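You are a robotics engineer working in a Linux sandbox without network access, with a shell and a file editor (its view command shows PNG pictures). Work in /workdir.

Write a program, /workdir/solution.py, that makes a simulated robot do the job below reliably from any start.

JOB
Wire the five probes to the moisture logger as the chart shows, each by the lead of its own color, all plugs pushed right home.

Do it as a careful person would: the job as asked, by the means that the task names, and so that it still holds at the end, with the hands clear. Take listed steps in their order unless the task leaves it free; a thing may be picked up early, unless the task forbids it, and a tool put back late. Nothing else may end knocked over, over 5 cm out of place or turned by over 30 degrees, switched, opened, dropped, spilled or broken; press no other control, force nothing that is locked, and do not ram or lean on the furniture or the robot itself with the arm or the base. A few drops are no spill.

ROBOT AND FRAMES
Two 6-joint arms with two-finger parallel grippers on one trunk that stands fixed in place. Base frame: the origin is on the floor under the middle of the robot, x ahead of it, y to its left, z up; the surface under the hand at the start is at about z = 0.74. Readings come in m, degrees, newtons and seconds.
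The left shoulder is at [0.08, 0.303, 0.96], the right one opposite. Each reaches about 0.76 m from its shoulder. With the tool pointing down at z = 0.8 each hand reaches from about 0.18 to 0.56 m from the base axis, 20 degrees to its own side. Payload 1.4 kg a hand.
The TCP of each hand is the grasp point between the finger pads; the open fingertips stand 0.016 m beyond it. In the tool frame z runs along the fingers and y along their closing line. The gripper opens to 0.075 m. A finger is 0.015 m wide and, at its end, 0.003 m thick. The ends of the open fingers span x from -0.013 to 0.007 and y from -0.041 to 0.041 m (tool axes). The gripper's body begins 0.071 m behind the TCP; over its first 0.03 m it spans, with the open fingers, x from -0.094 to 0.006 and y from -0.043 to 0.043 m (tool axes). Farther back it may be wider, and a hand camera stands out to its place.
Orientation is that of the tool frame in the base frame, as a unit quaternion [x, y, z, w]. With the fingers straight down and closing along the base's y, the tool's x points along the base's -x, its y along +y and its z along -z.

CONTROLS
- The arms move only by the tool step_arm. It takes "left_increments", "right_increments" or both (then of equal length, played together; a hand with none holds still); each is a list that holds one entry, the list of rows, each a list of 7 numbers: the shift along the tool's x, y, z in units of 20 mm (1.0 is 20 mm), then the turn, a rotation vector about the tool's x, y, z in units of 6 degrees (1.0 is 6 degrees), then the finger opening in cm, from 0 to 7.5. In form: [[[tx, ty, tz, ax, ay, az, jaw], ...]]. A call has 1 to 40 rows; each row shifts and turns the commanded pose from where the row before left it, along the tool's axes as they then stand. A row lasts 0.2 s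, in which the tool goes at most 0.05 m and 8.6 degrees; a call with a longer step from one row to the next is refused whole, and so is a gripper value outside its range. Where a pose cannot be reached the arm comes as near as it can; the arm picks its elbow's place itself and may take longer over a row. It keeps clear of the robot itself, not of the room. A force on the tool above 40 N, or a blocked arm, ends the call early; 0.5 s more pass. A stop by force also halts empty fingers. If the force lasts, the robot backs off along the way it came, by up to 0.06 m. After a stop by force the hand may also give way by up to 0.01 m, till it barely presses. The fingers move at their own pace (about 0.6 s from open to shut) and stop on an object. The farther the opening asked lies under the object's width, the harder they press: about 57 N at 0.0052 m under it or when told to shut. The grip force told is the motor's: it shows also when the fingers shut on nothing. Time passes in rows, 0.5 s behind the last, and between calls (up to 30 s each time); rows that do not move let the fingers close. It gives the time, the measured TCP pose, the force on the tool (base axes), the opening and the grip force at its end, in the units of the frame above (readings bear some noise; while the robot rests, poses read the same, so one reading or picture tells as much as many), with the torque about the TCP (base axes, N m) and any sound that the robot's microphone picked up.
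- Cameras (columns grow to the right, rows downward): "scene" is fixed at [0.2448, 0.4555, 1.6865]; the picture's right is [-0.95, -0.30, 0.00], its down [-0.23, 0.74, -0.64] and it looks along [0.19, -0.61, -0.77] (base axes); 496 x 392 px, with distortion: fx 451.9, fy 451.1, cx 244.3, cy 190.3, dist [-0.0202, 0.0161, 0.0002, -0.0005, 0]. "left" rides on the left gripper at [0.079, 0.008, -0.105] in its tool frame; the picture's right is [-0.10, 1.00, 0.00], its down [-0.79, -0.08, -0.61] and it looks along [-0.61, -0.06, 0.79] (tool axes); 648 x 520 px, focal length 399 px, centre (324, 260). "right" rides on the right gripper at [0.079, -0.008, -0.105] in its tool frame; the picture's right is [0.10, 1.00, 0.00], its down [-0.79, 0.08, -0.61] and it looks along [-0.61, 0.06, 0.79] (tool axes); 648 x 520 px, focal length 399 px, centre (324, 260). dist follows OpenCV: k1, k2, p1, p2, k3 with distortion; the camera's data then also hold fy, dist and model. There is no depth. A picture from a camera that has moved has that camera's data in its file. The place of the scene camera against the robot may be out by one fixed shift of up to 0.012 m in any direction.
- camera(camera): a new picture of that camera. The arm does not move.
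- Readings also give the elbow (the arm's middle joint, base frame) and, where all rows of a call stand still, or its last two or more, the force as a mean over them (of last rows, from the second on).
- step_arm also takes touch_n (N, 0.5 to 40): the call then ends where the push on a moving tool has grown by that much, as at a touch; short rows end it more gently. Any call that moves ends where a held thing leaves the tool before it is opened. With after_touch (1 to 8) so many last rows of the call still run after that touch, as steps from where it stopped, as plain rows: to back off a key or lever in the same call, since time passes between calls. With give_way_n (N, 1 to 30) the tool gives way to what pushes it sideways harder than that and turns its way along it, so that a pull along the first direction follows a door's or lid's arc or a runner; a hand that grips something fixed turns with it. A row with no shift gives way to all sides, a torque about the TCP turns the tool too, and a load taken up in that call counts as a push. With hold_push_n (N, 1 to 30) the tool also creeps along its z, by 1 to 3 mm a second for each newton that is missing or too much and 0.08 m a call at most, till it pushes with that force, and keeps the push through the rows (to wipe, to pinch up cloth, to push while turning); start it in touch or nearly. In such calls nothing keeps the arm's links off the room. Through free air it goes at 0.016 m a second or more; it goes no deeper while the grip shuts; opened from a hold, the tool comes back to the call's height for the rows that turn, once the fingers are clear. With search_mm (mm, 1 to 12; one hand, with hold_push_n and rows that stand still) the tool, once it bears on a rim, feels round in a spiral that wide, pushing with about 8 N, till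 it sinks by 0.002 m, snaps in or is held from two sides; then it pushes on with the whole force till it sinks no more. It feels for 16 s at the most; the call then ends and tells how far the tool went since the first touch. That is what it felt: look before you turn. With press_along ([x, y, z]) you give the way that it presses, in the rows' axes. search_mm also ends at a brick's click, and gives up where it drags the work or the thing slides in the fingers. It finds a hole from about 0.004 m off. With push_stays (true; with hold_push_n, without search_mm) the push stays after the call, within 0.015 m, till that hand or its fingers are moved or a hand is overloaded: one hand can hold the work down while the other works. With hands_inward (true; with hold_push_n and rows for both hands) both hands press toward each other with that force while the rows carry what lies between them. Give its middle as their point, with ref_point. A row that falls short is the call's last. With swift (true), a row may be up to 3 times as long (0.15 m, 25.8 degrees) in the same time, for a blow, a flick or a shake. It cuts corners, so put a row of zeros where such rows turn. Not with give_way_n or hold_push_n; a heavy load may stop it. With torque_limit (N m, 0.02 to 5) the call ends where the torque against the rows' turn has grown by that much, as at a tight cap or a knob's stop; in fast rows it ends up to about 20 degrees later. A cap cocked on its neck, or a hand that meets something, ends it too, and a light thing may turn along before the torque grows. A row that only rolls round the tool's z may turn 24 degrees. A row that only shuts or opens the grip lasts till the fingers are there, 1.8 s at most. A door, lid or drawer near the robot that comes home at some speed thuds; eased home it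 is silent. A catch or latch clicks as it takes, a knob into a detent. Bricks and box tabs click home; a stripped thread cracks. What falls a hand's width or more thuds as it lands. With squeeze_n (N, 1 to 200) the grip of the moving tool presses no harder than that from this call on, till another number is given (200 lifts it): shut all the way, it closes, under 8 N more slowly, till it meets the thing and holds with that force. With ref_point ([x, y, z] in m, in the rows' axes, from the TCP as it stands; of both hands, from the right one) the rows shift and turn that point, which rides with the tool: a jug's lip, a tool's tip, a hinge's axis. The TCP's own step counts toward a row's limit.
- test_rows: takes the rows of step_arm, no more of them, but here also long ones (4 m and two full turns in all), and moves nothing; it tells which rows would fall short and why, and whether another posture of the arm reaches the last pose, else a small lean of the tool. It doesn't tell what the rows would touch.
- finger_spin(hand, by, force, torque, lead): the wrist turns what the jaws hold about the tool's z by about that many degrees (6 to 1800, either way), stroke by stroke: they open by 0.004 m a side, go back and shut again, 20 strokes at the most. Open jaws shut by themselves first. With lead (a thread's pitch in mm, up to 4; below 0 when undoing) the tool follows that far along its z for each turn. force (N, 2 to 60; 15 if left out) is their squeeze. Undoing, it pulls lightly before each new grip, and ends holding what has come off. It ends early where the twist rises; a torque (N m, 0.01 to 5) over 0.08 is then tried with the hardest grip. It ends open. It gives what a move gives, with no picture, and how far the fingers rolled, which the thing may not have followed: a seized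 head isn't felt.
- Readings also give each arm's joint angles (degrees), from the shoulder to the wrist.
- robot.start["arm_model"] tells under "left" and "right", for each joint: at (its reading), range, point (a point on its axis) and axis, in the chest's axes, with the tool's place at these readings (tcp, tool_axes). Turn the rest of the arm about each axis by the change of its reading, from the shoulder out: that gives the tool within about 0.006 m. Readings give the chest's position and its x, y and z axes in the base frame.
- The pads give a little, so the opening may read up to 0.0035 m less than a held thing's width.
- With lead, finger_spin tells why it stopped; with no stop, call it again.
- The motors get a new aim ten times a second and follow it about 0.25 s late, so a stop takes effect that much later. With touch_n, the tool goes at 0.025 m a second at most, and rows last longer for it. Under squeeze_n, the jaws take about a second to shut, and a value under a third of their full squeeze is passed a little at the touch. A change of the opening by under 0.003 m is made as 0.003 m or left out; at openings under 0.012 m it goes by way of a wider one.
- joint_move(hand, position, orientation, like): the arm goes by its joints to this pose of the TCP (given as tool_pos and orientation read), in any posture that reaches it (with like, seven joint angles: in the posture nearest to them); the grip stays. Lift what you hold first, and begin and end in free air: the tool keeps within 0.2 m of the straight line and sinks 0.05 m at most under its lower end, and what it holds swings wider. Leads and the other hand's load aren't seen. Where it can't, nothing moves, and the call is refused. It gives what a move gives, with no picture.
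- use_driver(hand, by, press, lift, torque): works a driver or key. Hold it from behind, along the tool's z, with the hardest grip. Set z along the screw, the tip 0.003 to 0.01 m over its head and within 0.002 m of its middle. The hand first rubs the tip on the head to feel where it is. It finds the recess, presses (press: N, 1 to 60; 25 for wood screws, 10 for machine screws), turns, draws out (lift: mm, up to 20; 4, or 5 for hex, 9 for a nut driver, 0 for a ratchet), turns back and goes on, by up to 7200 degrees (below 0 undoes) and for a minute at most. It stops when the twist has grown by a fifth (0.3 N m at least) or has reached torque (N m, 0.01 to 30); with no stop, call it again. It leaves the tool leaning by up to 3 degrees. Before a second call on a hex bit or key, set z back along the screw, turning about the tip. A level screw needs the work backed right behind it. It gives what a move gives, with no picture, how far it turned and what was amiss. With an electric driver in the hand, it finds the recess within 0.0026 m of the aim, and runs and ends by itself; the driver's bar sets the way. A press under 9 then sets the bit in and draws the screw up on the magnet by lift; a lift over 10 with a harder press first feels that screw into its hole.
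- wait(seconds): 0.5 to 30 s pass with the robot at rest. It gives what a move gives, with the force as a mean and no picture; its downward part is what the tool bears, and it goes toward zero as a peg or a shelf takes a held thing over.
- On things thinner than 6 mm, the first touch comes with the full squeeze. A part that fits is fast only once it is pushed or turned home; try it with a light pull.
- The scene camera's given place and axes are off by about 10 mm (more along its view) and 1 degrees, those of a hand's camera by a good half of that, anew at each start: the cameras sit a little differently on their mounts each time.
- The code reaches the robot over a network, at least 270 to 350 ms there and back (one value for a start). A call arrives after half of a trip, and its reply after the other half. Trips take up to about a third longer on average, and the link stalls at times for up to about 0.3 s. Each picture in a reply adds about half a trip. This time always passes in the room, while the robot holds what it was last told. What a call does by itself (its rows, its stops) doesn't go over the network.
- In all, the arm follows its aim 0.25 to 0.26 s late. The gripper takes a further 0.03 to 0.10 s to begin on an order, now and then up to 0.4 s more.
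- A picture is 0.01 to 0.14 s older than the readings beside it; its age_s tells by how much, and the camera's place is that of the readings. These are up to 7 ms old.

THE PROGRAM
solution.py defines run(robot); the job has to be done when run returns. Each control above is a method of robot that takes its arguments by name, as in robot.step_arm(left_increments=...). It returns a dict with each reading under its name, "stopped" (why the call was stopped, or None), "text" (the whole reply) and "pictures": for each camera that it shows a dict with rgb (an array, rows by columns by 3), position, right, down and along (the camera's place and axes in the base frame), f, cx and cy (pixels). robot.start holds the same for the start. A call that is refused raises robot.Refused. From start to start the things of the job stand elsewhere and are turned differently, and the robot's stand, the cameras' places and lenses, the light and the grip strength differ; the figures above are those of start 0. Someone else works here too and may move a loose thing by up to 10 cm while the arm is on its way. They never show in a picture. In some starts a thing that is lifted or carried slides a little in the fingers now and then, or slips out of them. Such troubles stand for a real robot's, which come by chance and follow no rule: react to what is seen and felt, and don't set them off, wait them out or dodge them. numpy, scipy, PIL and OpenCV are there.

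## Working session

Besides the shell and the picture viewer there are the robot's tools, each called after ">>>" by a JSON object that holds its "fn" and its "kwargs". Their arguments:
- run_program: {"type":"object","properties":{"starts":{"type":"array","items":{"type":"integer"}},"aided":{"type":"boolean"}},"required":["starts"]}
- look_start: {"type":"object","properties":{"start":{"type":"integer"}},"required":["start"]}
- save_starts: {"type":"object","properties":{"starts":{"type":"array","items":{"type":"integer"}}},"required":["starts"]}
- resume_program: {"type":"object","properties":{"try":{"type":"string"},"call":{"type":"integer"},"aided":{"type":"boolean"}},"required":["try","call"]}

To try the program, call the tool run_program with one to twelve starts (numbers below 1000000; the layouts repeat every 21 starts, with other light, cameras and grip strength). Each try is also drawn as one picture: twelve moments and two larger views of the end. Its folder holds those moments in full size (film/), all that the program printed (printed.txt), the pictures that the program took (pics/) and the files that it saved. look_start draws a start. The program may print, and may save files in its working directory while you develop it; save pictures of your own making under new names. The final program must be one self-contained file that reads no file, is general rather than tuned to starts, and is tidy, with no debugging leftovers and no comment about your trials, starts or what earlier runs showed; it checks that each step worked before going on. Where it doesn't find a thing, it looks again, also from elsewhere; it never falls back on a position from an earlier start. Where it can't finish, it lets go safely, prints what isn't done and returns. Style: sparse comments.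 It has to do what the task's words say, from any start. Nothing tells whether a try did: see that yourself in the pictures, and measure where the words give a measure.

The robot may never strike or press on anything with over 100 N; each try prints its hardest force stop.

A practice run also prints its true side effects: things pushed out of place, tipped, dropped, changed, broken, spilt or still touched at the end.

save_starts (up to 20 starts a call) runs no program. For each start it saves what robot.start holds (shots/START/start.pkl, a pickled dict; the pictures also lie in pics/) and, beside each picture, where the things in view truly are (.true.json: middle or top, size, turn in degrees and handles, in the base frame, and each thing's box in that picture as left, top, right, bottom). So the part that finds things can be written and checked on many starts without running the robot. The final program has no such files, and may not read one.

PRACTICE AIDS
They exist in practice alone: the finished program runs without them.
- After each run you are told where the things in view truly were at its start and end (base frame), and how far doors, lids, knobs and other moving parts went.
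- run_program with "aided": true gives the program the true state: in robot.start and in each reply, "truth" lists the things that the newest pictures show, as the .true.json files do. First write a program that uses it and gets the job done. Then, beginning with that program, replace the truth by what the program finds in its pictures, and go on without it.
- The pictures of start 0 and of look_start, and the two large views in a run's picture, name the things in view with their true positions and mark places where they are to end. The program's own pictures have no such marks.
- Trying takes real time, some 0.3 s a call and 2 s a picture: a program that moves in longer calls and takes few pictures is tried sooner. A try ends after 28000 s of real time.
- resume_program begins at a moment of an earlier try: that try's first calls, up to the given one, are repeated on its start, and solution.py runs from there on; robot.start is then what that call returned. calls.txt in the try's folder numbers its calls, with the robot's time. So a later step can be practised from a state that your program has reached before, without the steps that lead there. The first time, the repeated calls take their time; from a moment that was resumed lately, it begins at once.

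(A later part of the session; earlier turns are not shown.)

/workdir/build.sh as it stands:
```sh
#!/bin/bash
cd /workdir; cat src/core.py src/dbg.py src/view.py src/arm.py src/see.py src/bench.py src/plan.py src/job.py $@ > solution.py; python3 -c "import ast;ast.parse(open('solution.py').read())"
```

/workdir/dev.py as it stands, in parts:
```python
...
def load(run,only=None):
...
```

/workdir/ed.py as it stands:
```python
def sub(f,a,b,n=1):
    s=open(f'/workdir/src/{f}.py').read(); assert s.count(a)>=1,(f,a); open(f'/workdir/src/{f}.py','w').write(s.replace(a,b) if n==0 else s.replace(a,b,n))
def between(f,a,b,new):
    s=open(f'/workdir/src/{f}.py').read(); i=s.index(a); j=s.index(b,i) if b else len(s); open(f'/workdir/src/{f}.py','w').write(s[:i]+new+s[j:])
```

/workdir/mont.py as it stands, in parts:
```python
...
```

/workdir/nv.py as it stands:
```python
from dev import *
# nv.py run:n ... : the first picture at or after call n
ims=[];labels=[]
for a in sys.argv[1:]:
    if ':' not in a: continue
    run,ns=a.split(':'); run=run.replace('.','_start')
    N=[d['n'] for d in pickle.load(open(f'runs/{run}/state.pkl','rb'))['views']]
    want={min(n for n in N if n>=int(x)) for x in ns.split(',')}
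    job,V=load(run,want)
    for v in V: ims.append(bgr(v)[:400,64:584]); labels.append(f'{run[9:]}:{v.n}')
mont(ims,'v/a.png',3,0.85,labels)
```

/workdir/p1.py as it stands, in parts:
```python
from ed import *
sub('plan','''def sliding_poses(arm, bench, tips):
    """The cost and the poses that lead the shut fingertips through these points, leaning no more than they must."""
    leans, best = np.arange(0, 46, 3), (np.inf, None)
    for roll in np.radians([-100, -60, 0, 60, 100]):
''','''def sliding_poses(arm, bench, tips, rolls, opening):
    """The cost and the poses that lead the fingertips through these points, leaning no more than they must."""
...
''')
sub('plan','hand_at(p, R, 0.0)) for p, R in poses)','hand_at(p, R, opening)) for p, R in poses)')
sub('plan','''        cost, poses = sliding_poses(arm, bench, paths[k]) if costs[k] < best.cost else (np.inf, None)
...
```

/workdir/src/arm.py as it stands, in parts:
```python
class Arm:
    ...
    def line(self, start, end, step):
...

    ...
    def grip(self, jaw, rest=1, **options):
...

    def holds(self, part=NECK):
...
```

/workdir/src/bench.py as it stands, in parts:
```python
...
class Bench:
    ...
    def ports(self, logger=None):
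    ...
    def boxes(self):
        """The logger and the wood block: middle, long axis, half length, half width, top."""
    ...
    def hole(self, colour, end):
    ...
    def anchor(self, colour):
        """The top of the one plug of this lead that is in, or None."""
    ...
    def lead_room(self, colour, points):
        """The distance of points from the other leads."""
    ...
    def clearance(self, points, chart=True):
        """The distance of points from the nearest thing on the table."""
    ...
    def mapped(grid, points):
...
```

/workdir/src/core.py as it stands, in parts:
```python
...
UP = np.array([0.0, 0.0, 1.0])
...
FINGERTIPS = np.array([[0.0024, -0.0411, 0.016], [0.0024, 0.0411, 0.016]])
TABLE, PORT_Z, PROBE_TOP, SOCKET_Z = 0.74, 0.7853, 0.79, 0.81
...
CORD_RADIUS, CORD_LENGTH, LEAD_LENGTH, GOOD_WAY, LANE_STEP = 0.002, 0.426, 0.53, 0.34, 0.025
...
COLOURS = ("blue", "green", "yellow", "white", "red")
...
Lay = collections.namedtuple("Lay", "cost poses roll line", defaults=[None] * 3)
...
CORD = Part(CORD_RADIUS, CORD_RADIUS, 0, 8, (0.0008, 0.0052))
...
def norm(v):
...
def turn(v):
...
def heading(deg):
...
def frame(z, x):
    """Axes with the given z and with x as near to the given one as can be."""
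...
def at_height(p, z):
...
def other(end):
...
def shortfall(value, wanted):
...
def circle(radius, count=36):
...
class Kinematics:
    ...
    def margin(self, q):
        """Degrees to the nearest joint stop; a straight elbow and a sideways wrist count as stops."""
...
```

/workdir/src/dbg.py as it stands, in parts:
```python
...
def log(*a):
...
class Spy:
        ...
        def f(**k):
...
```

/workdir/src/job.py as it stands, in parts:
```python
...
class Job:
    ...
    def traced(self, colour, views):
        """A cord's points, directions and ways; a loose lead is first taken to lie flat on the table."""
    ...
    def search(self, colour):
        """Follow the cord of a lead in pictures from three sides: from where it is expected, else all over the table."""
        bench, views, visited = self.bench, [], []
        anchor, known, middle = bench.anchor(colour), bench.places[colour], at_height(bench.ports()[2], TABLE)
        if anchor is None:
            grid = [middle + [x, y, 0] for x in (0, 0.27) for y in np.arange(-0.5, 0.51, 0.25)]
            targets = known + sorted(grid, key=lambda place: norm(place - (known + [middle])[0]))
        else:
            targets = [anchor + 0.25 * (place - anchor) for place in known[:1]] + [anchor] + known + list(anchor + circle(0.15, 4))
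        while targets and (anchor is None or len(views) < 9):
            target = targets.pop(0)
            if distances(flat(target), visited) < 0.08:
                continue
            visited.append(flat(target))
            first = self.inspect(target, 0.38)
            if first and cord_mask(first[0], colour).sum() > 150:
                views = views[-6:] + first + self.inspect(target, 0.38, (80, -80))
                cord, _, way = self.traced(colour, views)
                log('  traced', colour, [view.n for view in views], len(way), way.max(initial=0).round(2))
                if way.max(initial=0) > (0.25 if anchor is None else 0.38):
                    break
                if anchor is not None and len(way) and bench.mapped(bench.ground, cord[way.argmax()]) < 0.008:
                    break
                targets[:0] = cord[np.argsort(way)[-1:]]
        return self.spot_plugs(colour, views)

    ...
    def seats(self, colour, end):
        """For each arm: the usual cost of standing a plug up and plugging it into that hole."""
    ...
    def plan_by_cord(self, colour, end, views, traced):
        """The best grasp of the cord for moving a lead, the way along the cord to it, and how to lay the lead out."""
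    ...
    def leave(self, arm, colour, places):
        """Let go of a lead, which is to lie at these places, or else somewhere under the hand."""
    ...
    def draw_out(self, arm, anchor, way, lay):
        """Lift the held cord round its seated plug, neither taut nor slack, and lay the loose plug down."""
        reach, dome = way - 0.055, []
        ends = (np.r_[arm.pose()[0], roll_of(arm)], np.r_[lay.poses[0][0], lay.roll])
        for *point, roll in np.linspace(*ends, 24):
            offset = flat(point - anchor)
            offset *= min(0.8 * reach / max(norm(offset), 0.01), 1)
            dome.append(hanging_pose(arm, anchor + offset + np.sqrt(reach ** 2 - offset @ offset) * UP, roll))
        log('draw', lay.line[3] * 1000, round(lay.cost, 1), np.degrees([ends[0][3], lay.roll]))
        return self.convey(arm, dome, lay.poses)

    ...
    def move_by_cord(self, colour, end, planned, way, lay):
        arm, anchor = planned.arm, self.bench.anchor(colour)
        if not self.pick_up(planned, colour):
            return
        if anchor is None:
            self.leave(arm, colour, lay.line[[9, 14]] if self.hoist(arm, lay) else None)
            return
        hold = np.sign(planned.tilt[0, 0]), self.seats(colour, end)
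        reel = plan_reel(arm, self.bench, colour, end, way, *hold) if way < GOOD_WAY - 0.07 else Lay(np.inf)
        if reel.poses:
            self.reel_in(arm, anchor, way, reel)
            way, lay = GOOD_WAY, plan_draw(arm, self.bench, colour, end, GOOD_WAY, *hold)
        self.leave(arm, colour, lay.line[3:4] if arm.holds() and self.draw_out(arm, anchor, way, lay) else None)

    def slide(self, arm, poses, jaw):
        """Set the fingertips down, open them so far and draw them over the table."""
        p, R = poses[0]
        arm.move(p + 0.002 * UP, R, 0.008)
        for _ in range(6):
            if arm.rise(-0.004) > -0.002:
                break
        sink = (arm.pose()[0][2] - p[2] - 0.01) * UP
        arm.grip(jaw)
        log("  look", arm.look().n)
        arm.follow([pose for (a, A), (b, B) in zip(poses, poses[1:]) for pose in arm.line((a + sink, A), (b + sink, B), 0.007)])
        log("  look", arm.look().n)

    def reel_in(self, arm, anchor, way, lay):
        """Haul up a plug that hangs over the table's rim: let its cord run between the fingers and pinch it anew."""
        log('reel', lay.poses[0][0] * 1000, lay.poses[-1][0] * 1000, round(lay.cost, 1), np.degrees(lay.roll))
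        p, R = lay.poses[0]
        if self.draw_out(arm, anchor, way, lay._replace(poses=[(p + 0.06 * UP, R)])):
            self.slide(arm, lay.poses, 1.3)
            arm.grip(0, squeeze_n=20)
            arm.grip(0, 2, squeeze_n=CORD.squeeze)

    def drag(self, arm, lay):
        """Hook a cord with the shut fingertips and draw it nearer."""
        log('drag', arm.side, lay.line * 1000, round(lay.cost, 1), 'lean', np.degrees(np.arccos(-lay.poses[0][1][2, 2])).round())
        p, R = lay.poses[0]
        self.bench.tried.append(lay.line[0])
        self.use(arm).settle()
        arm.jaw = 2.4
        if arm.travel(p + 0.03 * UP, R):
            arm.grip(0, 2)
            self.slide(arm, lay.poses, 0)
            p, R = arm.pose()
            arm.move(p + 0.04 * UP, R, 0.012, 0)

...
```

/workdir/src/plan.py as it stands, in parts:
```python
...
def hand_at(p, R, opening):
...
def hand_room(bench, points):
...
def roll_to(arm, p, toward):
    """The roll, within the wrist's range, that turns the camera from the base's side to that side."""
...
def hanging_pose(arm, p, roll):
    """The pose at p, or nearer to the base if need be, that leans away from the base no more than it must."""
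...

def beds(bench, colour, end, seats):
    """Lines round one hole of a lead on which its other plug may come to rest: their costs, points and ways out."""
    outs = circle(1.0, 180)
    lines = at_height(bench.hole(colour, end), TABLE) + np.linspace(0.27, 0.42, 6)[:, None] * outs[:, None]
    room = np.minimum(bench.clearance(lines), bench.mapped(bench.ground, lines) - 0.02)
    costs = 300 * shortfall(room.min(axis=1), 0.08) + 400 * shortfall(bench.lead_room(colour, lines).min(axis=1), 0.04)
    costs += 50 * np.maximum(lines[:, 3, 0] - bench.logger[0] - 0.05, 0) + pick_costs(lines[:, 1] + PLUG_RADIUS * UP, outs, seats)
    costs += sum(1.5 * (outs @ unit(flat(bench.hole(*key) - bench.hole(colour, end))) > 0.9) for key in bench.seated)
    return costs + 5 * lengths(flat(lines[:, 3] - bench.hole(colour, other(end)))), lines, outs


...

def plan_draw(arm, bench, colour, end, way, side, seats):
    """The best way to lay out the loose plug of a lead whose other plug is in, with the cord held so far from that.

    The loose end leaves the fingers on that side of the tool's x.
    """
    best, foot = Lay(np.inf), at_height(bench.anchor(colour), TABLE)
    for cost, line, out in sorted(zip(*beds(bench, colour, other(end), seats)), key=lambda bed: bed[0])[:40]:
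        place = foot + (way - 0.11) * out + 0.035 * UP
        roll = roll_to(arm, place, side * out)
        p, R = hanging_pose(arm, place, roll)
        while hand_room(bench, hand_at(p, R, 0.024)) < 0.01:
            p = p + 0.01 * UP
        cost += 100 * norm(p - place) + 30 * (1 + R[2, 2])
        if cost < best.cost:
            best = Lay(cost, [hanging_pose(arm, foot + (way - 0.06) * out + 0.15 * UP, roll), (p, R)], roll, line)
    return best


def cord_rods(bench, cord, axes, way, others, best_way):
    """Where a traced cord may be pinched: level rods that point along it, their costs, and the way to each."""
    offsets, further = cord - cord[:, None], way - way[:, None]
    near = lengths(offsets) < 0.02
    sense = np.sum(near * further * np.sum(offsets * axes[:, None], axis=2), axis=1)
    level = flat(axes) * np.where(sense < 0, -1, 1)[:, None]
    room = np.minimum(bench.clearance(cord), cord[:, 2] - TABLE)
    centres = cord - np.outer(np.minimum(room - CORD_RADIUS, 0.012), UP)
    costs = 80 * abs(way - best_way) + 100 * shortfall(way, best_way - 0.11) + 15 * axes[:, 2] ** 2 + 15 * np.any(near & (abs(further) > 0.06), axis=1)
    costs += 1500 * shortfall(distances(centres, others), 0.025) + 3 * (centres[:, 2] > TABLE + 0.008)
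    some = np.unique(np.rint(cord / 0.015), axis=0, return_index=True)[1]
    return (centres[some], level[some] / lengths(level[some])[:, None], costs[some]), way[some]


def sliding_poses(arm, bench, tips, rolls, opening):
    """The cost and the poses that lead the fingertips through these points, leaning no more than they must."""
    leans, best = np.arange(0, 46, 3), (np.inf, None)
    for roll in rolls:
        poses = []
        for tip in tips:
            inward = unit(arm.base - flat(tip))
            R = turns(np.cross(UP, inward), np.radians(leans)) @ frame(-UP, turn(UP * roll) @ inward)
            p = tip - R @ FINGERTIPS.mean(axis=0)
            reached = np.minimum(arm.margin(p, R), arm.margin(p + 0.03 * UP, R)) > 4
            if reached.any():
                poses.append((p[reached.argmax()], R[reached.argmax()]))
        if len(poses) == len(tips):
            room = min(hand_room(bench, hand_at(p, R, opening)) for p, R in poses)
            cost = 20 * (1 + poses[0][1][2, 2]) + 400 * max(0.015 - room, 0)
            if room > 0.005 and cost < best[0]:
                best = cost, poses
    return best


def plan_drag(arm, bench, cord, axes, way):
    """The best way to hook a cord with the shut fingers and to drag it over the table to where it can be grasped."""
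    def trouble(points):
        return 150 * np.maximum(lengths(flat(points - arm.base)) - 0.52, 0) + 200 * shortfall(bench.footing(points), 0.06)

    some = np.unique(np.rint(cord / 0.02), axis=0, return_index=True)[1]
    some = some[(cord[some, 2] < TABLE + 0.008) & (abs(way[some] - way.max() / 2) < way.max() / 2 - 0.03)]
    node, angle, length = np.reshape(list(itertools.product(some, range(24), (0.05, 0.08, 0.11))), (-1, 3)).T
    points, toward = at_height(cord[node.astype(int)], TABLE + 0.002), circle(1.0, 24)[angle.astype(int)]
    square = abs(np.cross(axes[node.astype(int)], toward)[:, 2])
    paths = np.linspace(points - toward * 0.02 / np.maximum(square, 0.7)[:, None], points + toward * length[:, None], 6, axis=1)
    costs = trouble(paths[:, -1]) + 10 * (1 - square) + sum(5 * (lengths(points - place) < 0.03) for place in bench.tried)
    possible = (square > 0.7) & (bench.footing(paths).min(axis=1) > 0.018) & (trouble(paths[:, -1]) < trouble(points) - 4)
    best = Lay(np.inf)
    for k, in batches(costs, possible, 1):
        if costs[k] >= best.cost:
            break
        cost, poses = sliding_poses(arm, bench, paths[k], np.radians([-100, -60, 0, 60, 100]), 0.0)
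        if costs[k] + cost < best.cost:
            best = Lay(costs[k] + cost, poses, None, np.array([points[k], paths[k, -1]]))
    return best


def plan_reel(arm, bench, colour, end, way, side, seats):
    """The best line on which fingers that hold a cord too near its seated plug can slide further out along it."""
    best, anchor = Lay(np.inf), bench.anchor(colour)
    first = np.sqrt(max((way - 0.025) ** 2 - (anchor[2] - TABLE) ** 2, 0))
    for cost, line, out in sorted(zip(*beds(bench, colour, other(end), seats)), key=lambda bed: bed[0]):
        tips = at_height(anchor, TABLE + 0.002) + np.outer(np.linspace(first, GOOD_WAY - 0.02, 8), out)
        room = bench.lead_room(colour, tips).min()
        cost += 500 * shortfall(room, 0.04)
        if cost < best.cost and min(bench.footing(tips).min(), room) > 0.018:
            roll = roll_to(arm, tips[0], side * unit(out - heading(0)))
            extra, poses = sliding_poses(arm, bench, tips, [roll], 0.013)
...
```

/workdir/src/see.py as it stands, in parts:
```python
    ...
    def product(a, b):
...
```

View /workdir/v/a.png

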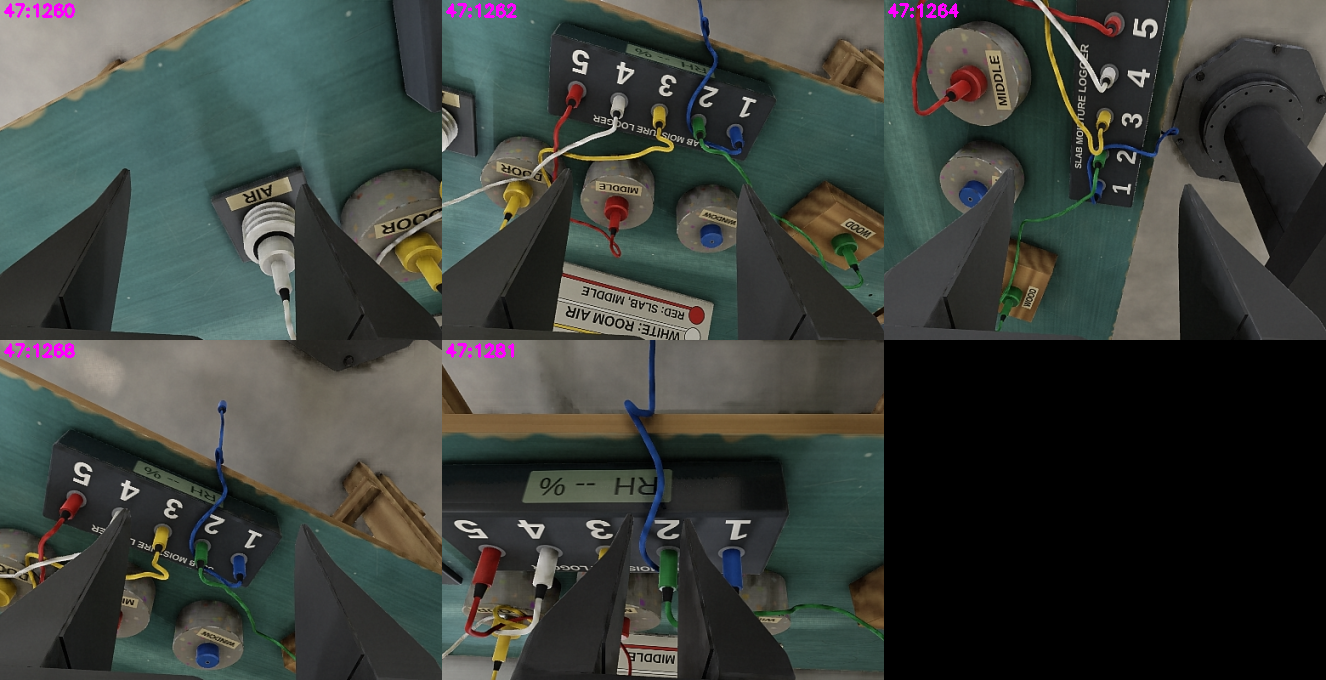

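```bash
cd /workdir && python3 - <<'EOF'
from ed import *
between('plan','def plan_reel(',None,'''def plan_reel(arm, bench, anchor, way, toward):
    """The best line in front of the logger on which fingers that hold a cord so far from its plug can slide out along it."""
    best, along = Lay(np.inf), bench.boxes()[0][1]
    back, first = np.cross(UP, along), np.sqrt(max((way - 0.025) ** 2 - (anchor[2] - TABLE) ** 2, 0))
    for offset, lean in itertools.product(np.arange(0.06, min(first, 0.11), 0.004), range(6, 37, 6)):
        steps = np.linspace(np.sqrt(first ** 2 - offset ** 2), GOOD_WAY - 0.03, 8) * np.sign(toward @ along)
        tips = at_height(anchor, TABLE + 0.002) - offset * back + np.outer(steps, along)
        R = turn(along * np.radians(lean)) @ frame(-UP, -back)
        p = tips - R @ FINGERTIPS.mean(axis=0)
        room = min(hand_room(bench, hand_at(p, R, 0.013)).min(), bench.mapped(bench.ground, tips).min() + 0.004)
        cost = lean / 30 + 1000 * shortfall(room, 0.015)
        if room > 0.003 and arm.margin(p, R).min() > 3 and cost < best.cost:
            best = Lay(cost, [(point, R) for point in p], roll_to(arm, tips[0], -back))
    return best
''')
sub('plan','''def sliding_poses(arm, bench, tips, rolls, opening):
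    """The cost and the poses that lead the fingertips through these points, leaning no more than they must."""
    leans, best = np.arange(0, 46, 3), (np.inf, None)
    for roll in rolls:
''','''def sliding_poses(arm, bench, tips):
    """The cost and the poses that lead the shut fingertips through these points, leaning no more than they must."""
    leans, best = np.arange(0, 46, 3), (np.inf, None)
    for roll in np.radians([-100, -60, 0, 60, 100]):
''')
sub('plan','hand_at(p, R, opening)) for p, R in poses)','hand_at(p, R, 0.0)) for p, R in poses)')
sub('plan',', np.radians([-100, -60, 0, 60, 100]), 0.0)\n',')\n')
between('job',"        hold = np.sign(planned","    def slide(",'''        if way < GOOD_WAY - 0.06 and self.reel_in(arm, anchor, way, lay.line[1] - lay.line[0]):
            way, lay = GOOD_WAY, plan_draw(arm, self.bench, colour, end, GOOD_WAY, 1, self.seats(colour, end))
        self.leave(arm, colour, lay.line[3:4] if arm.holds() and self.draw_out(arm, anchor, way, lay) else None)

''')
between('job',"    def reel_in(","    def drag(",'''    def reel_in(self, arm, anchor, way, toward):
        """Haul up a plug that hangs over the table's rim: let its cord run between the fingers and pinch it anew."""
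        lay = plan_reel(arm, self.bench, anchor, way, toward)
        if lay.poses is None:
            return False
        log('reel', lay.poses[0][0] * 1000, lay.poses[-1][0] * 1000, round(lay.cost, 1), np.degrees(lay.roll))
        p, R = lay.poses[0]
        if self.draw_out(arm, anchor, way, lay._replace(poses=[(p + 0.06 * UP, R)])):
            self.slide(arm, lay.poses, 1.3)
            arm.grip(0, squeeze_n=20)
            arm.grip(0, 2, squeeze_n=CORD.squeeze)
        return True

''')
EOF
cat > t54.py <<'EOF'
from dev import *
def state(run,ck,ns):
    job,V=load(run,set(ns)); S=pickle.load(open(f'runs/{run}/ck{ck}.pkl','rb')); job.bench.__dict__.update(S['bench']); return job,V
for run,ck in [('037_start47',128),('034_start47',1255)]+[(r[5:],sorted(int(f.split('ck')[1][:-4]) for f in glob.glob(r+'/ck*'))[0]) for r in glob.glob('runs/026*')+glob.glob('runs/034*')]:
    job,V=state(run,ck,[]); b=job.bench
    print(run,'strip',b.mapped(b.ground,b.ports()-0.047*heading(0))*1000,b.logger)
    for arm in job.arms:
      out=''
      for k in (0,2,4):
       for s in (1,-1):
        r=plan_reel(arm,b,b.ports()[k]+0.04*UP,0.16,heading(90*s))
        out+=' %4.1f/%s'%(r.cost,r.poses and '%d'%np.degrees(np.arccos(-r.poses[-1][1][2,2])))
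      print('  ',arm.side,out)
EOF
python3 t54.py; ./build.sh
```

```text
037_start47 strip [53.9 53.5 51.9 49.3 51.2] [ 0.4 -0.2 -1.6]
   left   0.2/6  inf/None  0.8/24  inf/None  inf/None  inf/None
   right   1.0/29  0.8/24  0.7/18  1.0/29  0.8/24  0.2/6
034_start47 strip [20.6 22.4 23.4 23.5 27.3] [ 0.4 -0.2 -1.5]
   left  10.4/6  inf/None  9.8/36  inf/None  inf/None  inf/None
   right  11.0/24  7.2/36  9.8/36  6.3/36  9.8/36  0.2/6
026_start15 strip [45.8 47.  49.2 51.1 53.7] [ 0.4  0.3 -1.5]
   left   0.2/6  0.8/24  9.9/29  0.6/17  2.3/24  0.2/6
   right   inf/None  inf/None  inf/None  inf/None  inf/None  0.2/6
026_start0 strip [44.3 46.3 44.  47.8 48.9] [ 0.4 -0.3 -1.6]
   left   0.2/6  inf/None  1.8/36  inf/None  inf/None  inf/None
   right   0.2/6  0.8/24  1.8/36  0.8/24  6.0/24  0.2/6
026_start3 strip [42.9 44.7 43.6 46.6 47. ] [ 0.4 -0.2 -1.5]
   left   0.2/6  inf/None  1.0/29  inf/None  inf/None  inf/None
   right   0.6/18  0.8/24  1.0/29  0.8/24  1.0/29  0.2/6
026_start1 strip [54.8 56.6 52.8 51.9 52. ] [ 0.4 -0.2 -1.6]
   left   0.2/6  inf/None  0.6/18  inf/None  inf/None  inf/None
   right   1.0/29  0.8/24  0.6/18  0.8/24  0.6/18  0.2/6
026_start12 strip [54.6 55.2 53.6 54.8 56.1] [ 0.4 -0.2 -1.5]
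   left   0.2/6  inf/None  0.8/24  inf/None  inf/None  inf/None
   right   1.0/29  0.6/18  0.8/24  0.6/18  0.6/18  0.2/6
026_start10 strip [42.6 44.8 47.4 50.  52.6] [ 0.4 -0.3 -1.5]
   left   0.2/6  inf/None  1.8/36  inf/None  inf/None  inf/None
   right   0.2/6  0.8/24  1.8/36  0.8/24  1.9/29  0.2/6
034_start54 strip [55.3 55.4 53.7 54.6 55.6] [ 0.4 -0.2 -1.5]
   left   0.2/6  inf/None  0.8/24  inf/None  inf/None  inf/None
   right   1.0/29  0.6/18  0.8/24  0.6/18  0.6/18  0.2/6
034_start44 strip [56.7 54.4 53.5 53.7 52. ] [ 0.4 -0.3 -1.6]
   left   0.2/6  inf/None  1.2/36  inf/None  inf/None  inf/None
   right   0.2/6  0.8/24  0.6/17  0.8/24  0.6/17  0.2/6
034_start47 strip [53.9 53.5 51.9 49.3 51.2] [ 0.4 -0.2 -1.6]
   left   0.2/6  inf/None  0.8/24  inf/None  inf/None  inf/None
   right   1.0/29  0.8/24  0.6/18  1.0/29  0.8/24  0.2/6
```

```bash
cd /workdir && python3 - <<'EOF'
from ed import *
sub('job',"        if way < GOOD_WAY - 0.06 and self.reel_in(","        hangs = way < GOOD_WAY - 0.06 and self.bench.mapped(self.bench.ground, planned.centre) < 0.07\n        if hangs and self.reel_in(")
EOF
./build.sh && echo "{'resume':'/workdir/runs/034_start47/ck103.pkl','limit':220,'only':['blue']}" > param && echo OK
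```

```text
OK
```

>>> {"fn": "resume_program", "kwargs": {"try": "034_start47", "call": 103, "aided": true}}

```text
start 47: the program crashed; ended at 308 s after 21 calls; force stops 0; side effects: ml blue lead is still touched; picture: runs/038_start47/film.png
truly, at the start (base frame, m): blue probe lead middle [0.448, -0.598, 0.743]; blue probe plug middle [0.386, -0.487, 0.746], turned 25.0 degrees; blue probe plug middle [0.431, -0.472, 0.746], turned 49.0 degrees; green probe lead middle [0.641, -0.21, 0.743]; green probe plug middle [0.653, -0.081, 0.746], turned 154.0 degrees; green probe plug middle [0.698, -0.099, 0.746], turned 152.0 degrees; yellow probe lead middle [0.436, 0.0, 0.743]; yellow probe plug middle [0.385, 0.117, 0.746], turned 45.0 degrees; yellow probe plug middle [0.431, 0.127, 0.746], turned 24.0 degrees; white probe lead middle [0.684, -0.037, 0.743]; white probe plug middle [0.722, 0.085, 0.746], turned 125.0 degrees; white probe plug middle [0.765, 0.062, 0.746], turned 138.0 degrees; red probe lead middle [0.66, -0.611, 0.743]; red probe plug middle [0.636, -0.486, 0.746], turned 39.0 degrees; red probe plug middle [0.684, -0.486, 0.746], turned 170.0 degrees; long walnut block middle [0.402, 0.645, 0.749], turned -91.0 degrees
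truly, at the end (base frame, m): blue probe lead middle [0.363, -0.209, 0.719]; blue probe plug middle [0.339, -0.217, 0.51], turned -46.0 degrees; blue probe plug middle [0.441, -0.138, 0.797], turned -57.0 degrees; green probe lead middle [0.641, -0.21, 0.743]; green probe plug middle [0.653, -0.081, 0.746], turned 154.0 degrees; green probe plug middle [0.698, -0.099, 0.746], turned 152.0 degrees; yellow probe lead middle [0.436, 0.0, 0.743]; yellow probe plug middle [0.385, 0.117, 0.746], turned 45.0 degrees; yellow probe plug middle [0.431, 0.127, 0.746], turned 24.0 degrees; white probe lead middle [0.684, -0.037, 0.743]; white probe plug middle [0.722, 0.085, 0.746], turned 125.0 degrees; white probe plug middle [0.765, 0.062, 0.746], turned 138.0 degrees; red probe lead middle [0.66, -0.611, 0.743]; red probe plug middle [0.636, -0.486, 0.746], turned 39.0 degrees; red probe plug middle [0.684, -0.486, 0.746], turned 170.0 degrees; moisture logger middle [0.433, -0.227, 0.762], turned -92.0 degrees
Traceback (most recent call last):
  File "solution.py", line 2226, in run
    job.wire(colour)
    ~~~~~~~~^^^^^^^^
  File "solution.py", line 2190, in wire
    moves = 0 if self.advance(colour, self.open_ends(colour)[0], 9 + 4 * moves) else moves + 1
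                 ~~~~~~~~~~~~^^^^^^^^^^^^^^^^^^^^^^^^^^^^^^^^^^^^^^^^^^^^^^^^^^
  File "solution.py", line 2175, in advance
    self.move_by_cord(colour, end, cord, way, lay)
    ~~~~~~~~~~~~~~~~~^^^^^^^^^^^^^^^^^^^^^^^^^^^^^
  File "solution.py", line 1925, in move_by_cord
    if hangs and self.reel_in(arm, anchor, way, lay.line[1] - lay.line[0]):
                 ~~~~~~~~~~~~^^^^^^^^^^^^^^^^^^^^^^^^^^^^^^^^^^^^^^^^^^^^^
  File "solution.py", line 1949, in reel_in
    if self.draw_out(arm, anchor, way, lay._replace(poses=[(p + 0.06 * UP, R)])):
       ~~~~~~~~~~~~~^^^^^^^^^^^^^^^^^^^^^^^^^^^^^^^^^^^^^^^^^^^^^^^^^^^^^^^^^^^^
  File "solution.py", line 1896, in draw_out
    log('draw', lay.line[3] * 1000, round(lay.cost, 1), np.degrees([ends[0][3], lay.roll]))
                ~~~~~~~~^^^
TypeError: 'NoneType' object is not subscriptable
```

```bash
cd /workdir && python3 dg.py 038_start47; cut -c1-170 runs/038_start47/log.txt | sed -n 36,75p
```

```text
== runs/038_start47
103 b v1 probe:inf tr0.18 b v3 probe:inf GRc[0,0,-12][6,1,3][6,-2,4]
#124 right t 308.0 p [ 321.1 -234.2  775.9] lag [-0.5 -1.1  0.5  0.7 -0.7 -0.7] F [ 4.   1.8 -2.2] open 3.4 10.4 elbow 135.1 135.1 
  holds True 0.0034
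reel [ 348.7 -238.1  757.1] [ 344.1 -443.7  757.1] 1.0 -13.129752585222597
```

```bash
cd /workdir && python3 - <<'EOF'
from ed import *
sub('job',"log('draw', lay.line[3] * 1000,","log('draw', lay.poses[-1][0] * 1000,")
EOF
./build.sh && echo OK
```

```text
OK
```

>>> {"fn": "resume_program", "kwargs": {"try": "034_start47", "call": 103, "aided": true}}

```text
start 47: the program crashed; ended at 542 s after 117 calls; force stops 0; side effects: ml blue lead a is still touched; picture: runs/039_start47/film.png
truly, at the start (base frame, m): blue probe lead middle [0.448, -0.598, 0.743]; blue probe plug middle [0.386, -0.487, 0.746], turned 25.0 degrees; blue probe plug middle [0.431, -0.472, 0.746], turned 49.0 degrees; green probe lead middle [0.641, -0.21, 0.743]; green probe plug middle [0.653, -0.081, 0.746], turned 154.0 degrees; green probe plug middle [0.698, -0.099, 0.746], turned 152.0 degrees; yellow probe lead middle [0.436, 0.0, 0.743]; yellow probe plug middle [0.385, 0.117, 0.746], turned 45.0 degrees; yellow probe plug middle [0.431, 0.127, 0.746], turned 24.0 degrees; white probe lead middle [0.684, -0.037, 0.743]; white probe plug middle [0.722, 0.085, 0.746], turned 125.0 degrees; white probe plug middle [0.765, 0.062, 0.746], turned 138.0 degrees; red probe lead middle [0.66, -0.611, 0.743]; red probe plug middle [0.636, -0.486, 0.746], turned 39.0 degrees; red probe plug middle [0.684, -0.486, 0.746], turned 170.0 degrees; long walnut block middle [0.402, 0.645, 0.749], turned -91.0 degrees
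truly, at the end (base frame, m): blue probe lead middle [0.454, -0.349, 0.806]; blue probe plug middle [0.436, -0.443, 0.758], turned -141.0 degrees; blue probe plug middle [0.421, -0.193, 0.797], turned -46.0 degrees; green probe lead middle [0.641, -0.21, 0.743]; green probe plug middle [0.653, -0.081, 0.746], turned 154.0 degrees; green probe plug middle [0.698, -0.099, 0.746], turned 152.0 degrees; yellow probe lead middle [0.436, 0.0, 0.743]; white probe lead middle [0.684, -0.037, 0.743]; white probe plug middle [0.722, 0.085, 0.746], turned 125.0 degrees; white probe plug middle [0.765, 0.062, 0.746], turned 138.0 degrees; red probe lead middle [0.66, -0.611, 0.743]; red probe plug middle [0.636, -0.486, 0.746], turned 39.0 degrees; red probe plug middle [0.684, -0.486, 0.746], turned 170.0 degrees; air probe stand middle [0.52, -0.485, 0.775], turned -92.0 degrees; door slab core middle [0.567, -0.371, 0.775], turned -92.0 degrees; moisture logger middle [0.427, -0.282, 0.762], turned -83.0 degrees
Traceback (most recent call last):
  File "solution.py", line 2226, in run
    job.wire(colour)
    ~~~~~~~~^^^^^^^^
  File "solution.py", line 2190, in wire
    moves = 0 if self.advance(colour, self.open_ends(colour)[0], 9 + 4 * moves) else moves + 1
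                 ~~~~~~~~~~~~^^^^^^^^^^^^^^^^^^^^^^^^^^^^^^^^^^^^^^^^^^^^^^^^^^
  File "solution.py", line 2160, in advance
    self.plug_in(colour, end, grasp, goal)
    ~~~~~~~~~~~~^^^^^^^^^^^^^^^^^^^^^^^^^^
  File "solution.py", line 2137, in plug_in
    ready = self.stand_up(arm, colour, angle_of(gripped(grasp)), goal)
  File "solution.py", line 2014, in stand_up
    end = self.lever(arm, (wall[0] + deeper * wall[1], *wall[1:]), held, goal, norm(plug[0] - PINCH))
  File "solution.py", line 1992, in lever
    if not (arm.follow(list(zip(p[stage] + np.outer(lead, inward), R[stage]))) and arm.holds(PLUG)):
            ~~~~~~~~~~^^^^^^^^^^^^^^^^^^^^^^^^^^^^^^^^^^^^^^^^^^^^^^^^^^^^^^^^
  File "solution.py", line 469, in follow
    return self.play(self.leading([q for q in track if self.kin.margin(q) > -3]), rest)
           ~~~~~~~~~^^^^^^^^^^^^^^^^^^^^^^^^^^^^^^^^^^^^^^^^^^^^^^^^^^^^^^^^^^^^^^^^^^^
  File "solution.py", line 430, in play
    reply = self.robot.step_arm(**{self.side + "_increments": [rows]}, **options)
  File "solution.py", line 184, in f
    if _N[0]>PARAM.get('limit',1500): raise SystemError('limit')
                                      ^^^^^^^^^^^^^^^^^^^^^^^^^^
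SystemError: limit
```

```bash
cd /workdir && python3 dg.py 039_start47; cut -c1-170 runs/039_start47/log.txt | sed -n 36,75p
```

```text
== runs/039_start47
103 b v1 probe:inf tr0.17 b v3 probe:inf GRc[0,0,-12][6,0,10][6,4,10] DRAW DRAW
139 b (412,-459>-164)v1 probe:1.3 GR[-24,0,8][4,-5,-6][5,-3,0] 77 W|10|16 92 W|10|16 97 W|10|16 100? W|10|4 100 FAILED put[406,-455] logger
196 b (426,-440>-131)v1 probe:10.7 GR[180,8,0] unseen
201 b (427,-442>-128)v1 probe:10.7 GR[0,-6,-8][8,-5,-15][8,-1,-13] 90? W
  holds True 0.0031
reel [ 347.8 -171.7  757.6] [ 341.7 -443.6  757.6] 0.8 -24.98651949569854
draw [ 347.8 -171.7  817.6] 0.8 [ 19.6 -25. ]
#124 right t 314.1 p [ 363.  -165.2  880. ] lag [ 0.4 -1.3  0.7 -0.9  0.3  0.8] F [ 7.4  1.5 -0.3] open 3.1 21.3 elbow 95.2 95.3 
#125 right t 316.7 p [ 345.4 -173.1  817.7] lag [ 0.2 -0.9  0.7 -1.4  0.6  0.5] F [ 5.3  1.9 -0.7] open 3.1 20.7 elbow 132.1 132.0 
#126 right t 319.6 p [ 341.6 -173.9  757.9] lag [ 0.1  1.2  0.3 -1.5 -0.6  0.4] F [ 0.2 -0.1  3.8] open 3.1 20.5 elbow 136.2 136.2 
#127 right t 321.0 p [ 340.4 -174.7  755.6] lag [-0.   1.5 -0.2  0.  -0.   0.1] F [-0.7 -1.4  4.4] open 3.1 21.0 elbow 136.2 136.2 
#128 right t 322.4 p [ 340.4 -175.   755.2] lag [ 0.1  2.1 -0.1 -0.1  0.1  0. ] F [-4.7 -2.8  7.6] open 3.1 20.6 elbow 136.2 136.1 
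#129 right t 323.6 p [ 339.9 -178.6  755.6] lag [ 0.   2.2 -0.1 -0.6 -1.   0.2] F [-5.1 -3.4  9.5] open 13.0 0.1 elbow 136.1 136.1 
#130 pic right p [ 339.9 -178.6  755.6]
  look 130
#131 right t 332.9 p [ 358.2 -385.   756. ] lag [-2.9  2.  -0.5 -1.3 11.3 -3.5] F [-3.7 13.1 11.2] open 12.7 0.0 elbow 138.4 138.4 
#132 right t 334.5 p [ 357.1 -399.8  756. ] lag [-2.5  2.2 -0.6 -1.9 10.5 -3.1] F [-3.3 11.9 10.9] open 12.4 0.1 elbow 137.0 136.9 
#133 pic right p [ 357.1 -399.8  756. ]
  look 133
#134 right t 337.0 p [ 357.  -405.3  755.3] lag [-2.3  2.1 -0.3 -1.9  9.5 -2.3] F [-3.2 11.3 10.7] open 3.1 24.1 elbow 136.7 136.7 
#135 right t 338.2 p [ 357.  -405.1  755.3] lag [-2.2  2.  -0.3 -2.   9.6 -2.3] F [-2.8 10.4  9.1] open 3.4 11.8 elbow 136.6 136.6 
draw [ 416.9 -365.   805. ] 21.4 [20.3 96.3]
#136 right t 347.4 p [ 412.9 -358.7  993.3] lag [ 0.3 -0.9 -0.   0.4 -0.1 -0.7] F [ 0.3 -0.3 -1.7] open 3.4 10.1 elbow 83.8 83.9 
#137 right t 351.3 p [ 417.6 -363.7  804. ] lag [ 0.1  0.9  0.8 -0.5  0.1  0.5] F [ 0.3 -0.1  3.7] open 3.4 10.5 elbow 107.9 107.9 
#138 right t 352.5 p [ 417.7 -363.8  803.9] lag [ 0.1  0.9  0.8 -0.5  0.1  0.5] F [1.4 0.3 2.6] open 24.5 0.0 elbow 107.9 107.9 
#139 right t 354.3 p [ 421.  -364.   853.3] lag [ 0.1 -1.3 -1.   1.4 -0.1  0.3] F [-1.2 -0.3 -3.3] open 24.5 0.0 elbow 103.3 103.1 
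CHECKPOINT 139
#140 right t 362.1 p [ 379.8 -489.2  903.6] lag [-0.3  0.9  1.1 -1.1 -0.4  0.7] F [ 0.4 -0.2  3.3] open 75.0 0.1 elbow 79.4 79.4 
#141 pic right p [ 381.1 -487.   903.6]
located blue [ 412.4 -459.2  746.5][-96.3 -27.1] 1 views TRUE [ 413.9 -402.3  750. ]70 [ 420.9 -136.3  797. ]1
    option right [ 412.4 -459.2  746.5] seat 2.7 25 grasp 2.9 usual 6.0 extra 1.3
plan blue probe 1.3
grasp right 0.0065 [ 412.4 -459.2  746.5] cost 2.9 [-24.   0.   8.] 0.038386011486772814
#143 right t 369.7 p [ 421.  -451.2  815.1] lag [ 0.4  0.8  1.  -0.8  0.7 -0.6] F [ 2.1 -0.5  3. ] open 38.1 0.0 elbow 84.4 84.5 
#144 pic right p [ 420.  -453.7  815.1]
  seen 144 (array([-1.7,  0.4,  0. ]), array([-92.1, -38.9]))
#145 right t 371.9 p [ 413.5 -455.5  780.1] lag [ 0.3  1.   0.8 -0.8  0.6 -0.7] F [0.7 0.1 2.4] open 38.1 0.1 elbow 91.5 91.6 
#146 pic right p [ 413.5 -455.5  780.1]
  seen 146 (array([0.7, 0.8, 0. ]), array([-91.4, -40.7]))
#147 right t 373.6 p [ 411.9 -455.8  770.9] lag [ 0.3  1.3  0.5 -0.6  0.4 -0.8] F [ 0.2 -0.6  2.4] open 38.1 0.0 elbow 93.1 93.2 
#148 right t 375.7 p [ 413.2 -462.8  762.5] lag [-0.1  2.3  1.2 -1.7 -1.  -0.3] F [-1.7  0.3  7.1] open 37.8 0.1 elbow 93.3 93.3 
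#149 right t 377.1 p [ 412.7 -463.5  762.6] lag [ 0.   2.4  0.4 -0.7 -0.1  0. ] F [-7.1  1.6  5.8] open 37.8 0.0 elbow 92.9 92.7 
  off [ 4.4 -5.1 -5.6]
#150 right t 379.9 p [ 409.8 -463.1  756.6] lag [-0.   1.4  0.4 -0.6 -0.4  0. ] F [-1.8  0.3  3.8] open 12.1 18.1 elbow 92.8 92.8 
```

```bash
cd /workdir && python3 nv.py 039.47:114,130,133,141,144,146; python3 - <<'EOF'
import pickle
S=pickle.load(open('/workdir/runs/039_start47/state.pkl','rb'))
for v in S['views'][:12]:
    print(v['n'],[(t['name'][:14],t['centre'],t.get('yaw')) for t in v['truth'] if 'logger' in t['name'] or 'blue probe plug' in t['name']])
EOF
```

```text
105 [('blue probe plu', [0.336, -0.213, 0.488], -47.0), ('blue probe plu', [0.441, -0.138, 0.797], -57.0)]
107 [('blue probe plu', [0.336, -0.213, 0.488], -47.0), ('blue probe plu', [0.441, -0.138, 0.797], -57.0), ('moisture logge', [0.433, -0.227, 0.762], -92.0)]
109 [('blue probe plu', [0.336, -0.213, 0.488], -47.0), ('blue probe plu', [0.441, -0.138, 0.797], -57.0), ('moisture logge', [0.433, -0.227, 0.762], -92.0)]
111 [('blue probe plu', [0.336, -0.213, 0.488], -47.0), ('blue probe plu', [0.441, -0.138, 0.797], -57.0), ('moisture logge', [0.433, -0.227, 0.762], -92.0)]
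114 [('blue probe plu', [0.336, -0.213, 0.488], -47.0), ('blue probe plu', [0.441, -0.138, 0.797], -57.0), ('moisture logge', [0.433, -0.227, 0.762], -92.0)]
116 [('blue probe plu', [0.336, -0.213, 0.488], -47.0), ('blue probe plu', [0.441, -0.138, 0.797], -57.0), ('moisture logge', [0.433, -0.227, 0.762], -92.0)]
130 [('blue probe plu', [0.334, -0.163, 0.49], -81.0), ('blue probe plu', [0.441, -0.138, 0.797], -57.0), ('moisture logge', [0.433, -0.227, 0.762], -92.0)]
133 [('blue probe plu', [0.315, -0.357, 0.592], -25.0), ('blue probe plu', [0.421, -0.192, 0.797], -49.0), ('moisture logge', [0.427, -0.281, 0.762], -83.0)]
141 [('blue probe plu', [0.414, -0.459, 0.75], -64.0), ('blue probe plu', [0.421, -0.193, 0.797], -49.0), ('moisture logge', [0.427, -0.283, 0.762], -83.0)]
144 [('blue probe plu', [0.414, -0.459, 0.75], -64.0), ('blue probe plu', [0.421, -0.193, 0.797], -49.0)]
146 [('blue probe plu', [0.414, -0.459, 0.75], -64.0), ('blue probe plu', [0.421, -0.193, 0.797], -49.0)]
153 [('blue probe plu', [0.419, -0.456, 0.802], -42.0), ('blue probe plu', [0.421, -0.193, 0.797], -48.0)]
```

View /workdir/v/a.png

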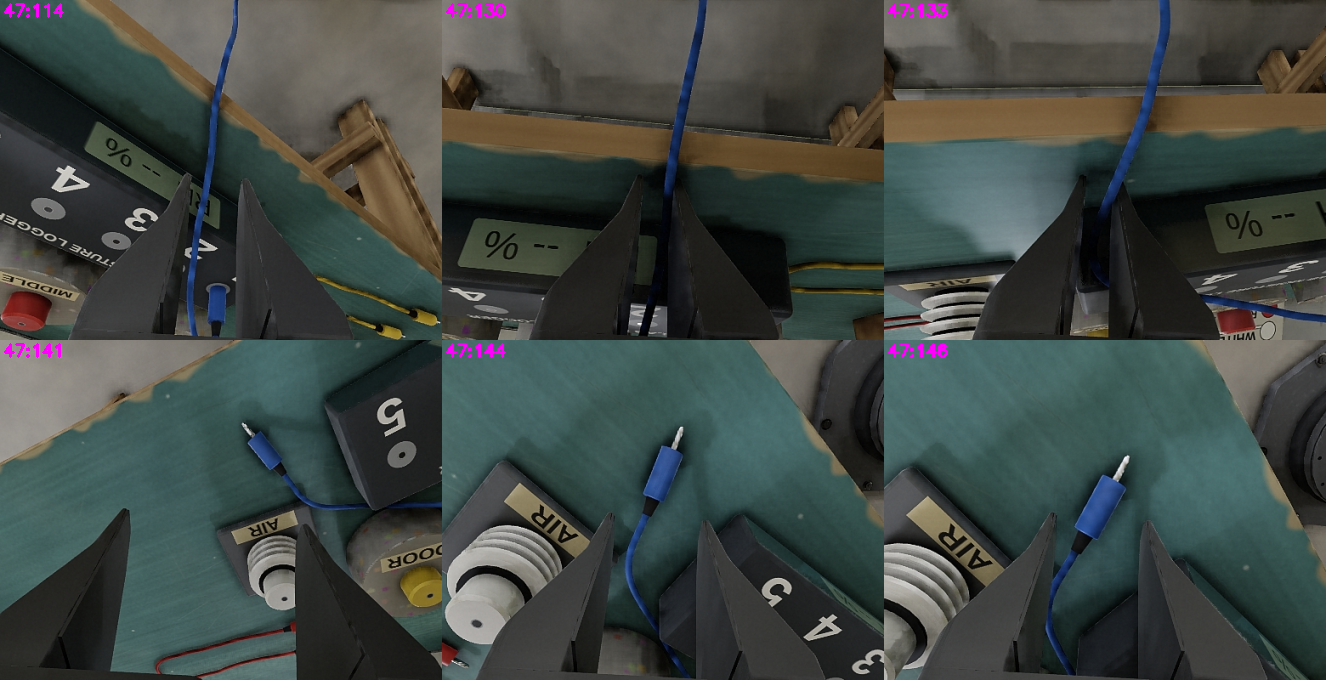

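```bash
cd /workdir && cp old/src_034/job.py old/src_034/plan.py old/src_034/core.py src/ && python3 - <<'EOF'
from ed import *
sub('job','''                if way.max(initial=0) > (0.25 if anchor is None else 0.38):
                    break
''','''                if len(way) and (way.max() > 0.25 if anchor is None else
                                 way.max() > 0.38 or bench.mapped(bench.ground, cord[way.argmax()]) < 0.008):
                    break
''')
sub('plan','costs = 80 * abs(way - best_way) + ','costs = 80 * abs(way - best_way) + 100 * shortfall(way, best_way - 0.1) + ')
between('plan','def beds(','    costs += 50 *','''def beds(bench, colour, end, seats, reach=0.27):
    """Lines round one hole of a lead on which its other plug may come to rest: their costs, points and ways out."""
    outs = circle(1.0, 180)
    lines = at_height(bench.hole(colour, end), TABLE) + reach * np.linspace(1, 1.55, 6)[:, None] * outs[:, None]
    room = np.minimum(bench.clearance(lines), bench.mapped(bench.ground, lines) - 0.02)
    costs = 300 * shortfall(room.min(axis=1), 0.08) + 400 * shortfall(bench.lead_room(colour, lines).min(axis=1), 0.04)
''')
between('plan','def plan_draw(','def cord_rods(','''def plan_draw(arm, bench, colour, end, way, side, seats):
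    """The best way to lay out the loose plug of a lead whose other plug is in, with the cord held so far from that.

    The loose end leaves the fingers on that side of the tool's x. A long loose end trails, and its plug lands nearer.
    """
    best, foot = Lay(np.inf), at_height(bench.anchor(colour), TABLE)
    reach = np.interp(way, [0.24, 0.31], [0.12, 0.27])
    for cost, line, out in sorted(zip(*beds(bench, colour, other(end), seats, reach)), key=lambda bed: bed[0])[:40]:
        place = foot + (way - np.interp(way, [0.24, 0.31], [0.05, 0.11])) * out + 0.035 * UP
        roll = roll_to(arm, place, side * out)
        p, R = hanging_pose(arm, place, roll)
        while hand_room(bench, hand_at(p, R, 0.024)) < 0.01:
            p = p + 0.01 * UP
        cost += 100 * norm(p - place) + 30 * (1 + R[2, 2])
        if cost < best.cost:
            best = Lay(cost, [hanging_pose(arm, foot + (way - 0.06) * out + 0.15 * UP, roll), (p, R)], roll, line)
    return best


''')
sub('job','reach, dome = way - 0.055, []','reach, dome = 0.8 * way + 0.015, []')
EOF
cat > t54.py <<'EOF'
from dev import *
def state(run,ck,ns):
    job,V=load(run,set(ns)); S=pickle.load(open(f'runs/{run}/ck{ck}.pkl','rb')); job.bench.__dict__.update(S['bench']); return job,V
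job,V=state('037_start47',128,(132,134,136)); b=job.bench
tr=job.traced('blue',V)
g,way,lay=job.plan_by_cord('blue','probe',V,tr)
print(way,lay.line*1000,[p*1000 for p,R in lay.poses],np.degrees(lay.roll))
for c in COLOURS:
  b.seated={(c,'port')}
  for w in (0.16,0.24):
    lay=plan_draw(job.arms[1],b,c,'probe',w,1,job.seats(c,'probe'))
    print(c,w,b.anchor(c)*1000,round(lay.cost),lay.line[[0,-1],:2].ravel()*1000,[p*1000 for p,R in lay.poses],np.degrees(lay.roll).round())
EOF
python3 t54.py; ./build.sh
```

```text
  by cord left [ 324.2 -191.9  742. ] 22.44 29.83 0.26
  by cord right [ 324.2 -191.9  742. ] 21.64 29.83 0.26
0.2552546038383557 [[411.7  15.6 740. ]
 [409.3  32.3 740. ]
 [407.   48.9 740. ]
 [404.6  65.5 740. ]
 [402.3  82.1 740. ]
 [400.   98.8 740. ]] [array([405.7,  57.8, 890. ]), array([406.2,  54.7, 775. ])] -107.71606548459476
blue 0.16 [ 432.9 -135.6  825.3] 30 [420.4 -16.2 413.5  49.4] [array([422.4, -36.1, 890. ]), array([421.4, -26.2, 775. ])] -108.0
blue 0.24 [ 432.9 -135.6  825.3] 30 [420.4 -16.2 413.5  49.4] [array([414.1,  43.4, 890. ]), array([413. ,  53.4, 775. ])] -108.0
green 0.16 [ 431.9 -181.   825.3] 45 [431.9 -61.  431.9   5. ] [array([431.9, -81. , 890. ]), array([431.9, -71. , 785. ])] -108.0
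green 0.24 [ 431.9 -181.   825.3] 44 [431.9 -61.  431.9   5. ] [array([431.9,  -1. , 890. ]), array([431.9,   9. , 775. ])] -108.0
yellow 0.16 [ 430.9 -226.4  825.3] 30 [ 479.7 -336.   506.5 -396.3] [array([ 471.6, -317.7,  890. ]), array([ 475.6, -326.9,  815. ])] 108.0
yellow 0.24 [ 430.9 -226.4  825.3] 27 [ 382.1 -116.7  355.2  -56.4] [array([357.7, -61.9, 890. ]), array([353.6, -52.8, 775. ])] -106.0
white 0.16 [ 429.9 -271.8  825.3] 16 [ 421.5 -391.5  416.9 -457.3] [array([ 422.9, -371.5,  890. ]), array([ 422.2, -381.5,  785. ])] 99.0
white 0.24 [ 429.9 -271.8  825.3] 15 [ 421.5 -391.5  416.9 -457.3] [array([ 417.3, -451.3,  890. ]), array([ 416.6, -461.3,  775. ])] 108.0
red 0.16 [ 428.9 -317.1  825.3] 13 [ 416.3 -436.5  409.4 -502.1] [array([ 418.4, -416.6,  890. ]), array([ 417.4, -426.5,  775. ])] 103.0
red 0.24 [ 428.9 -317.1  825.3] 13 [ 416.3 -436.5  409.4 -502.1] [array([ 410. , -496.2,  890. ]), array([ 409. , -506.1,  775. ])] 108.0
```

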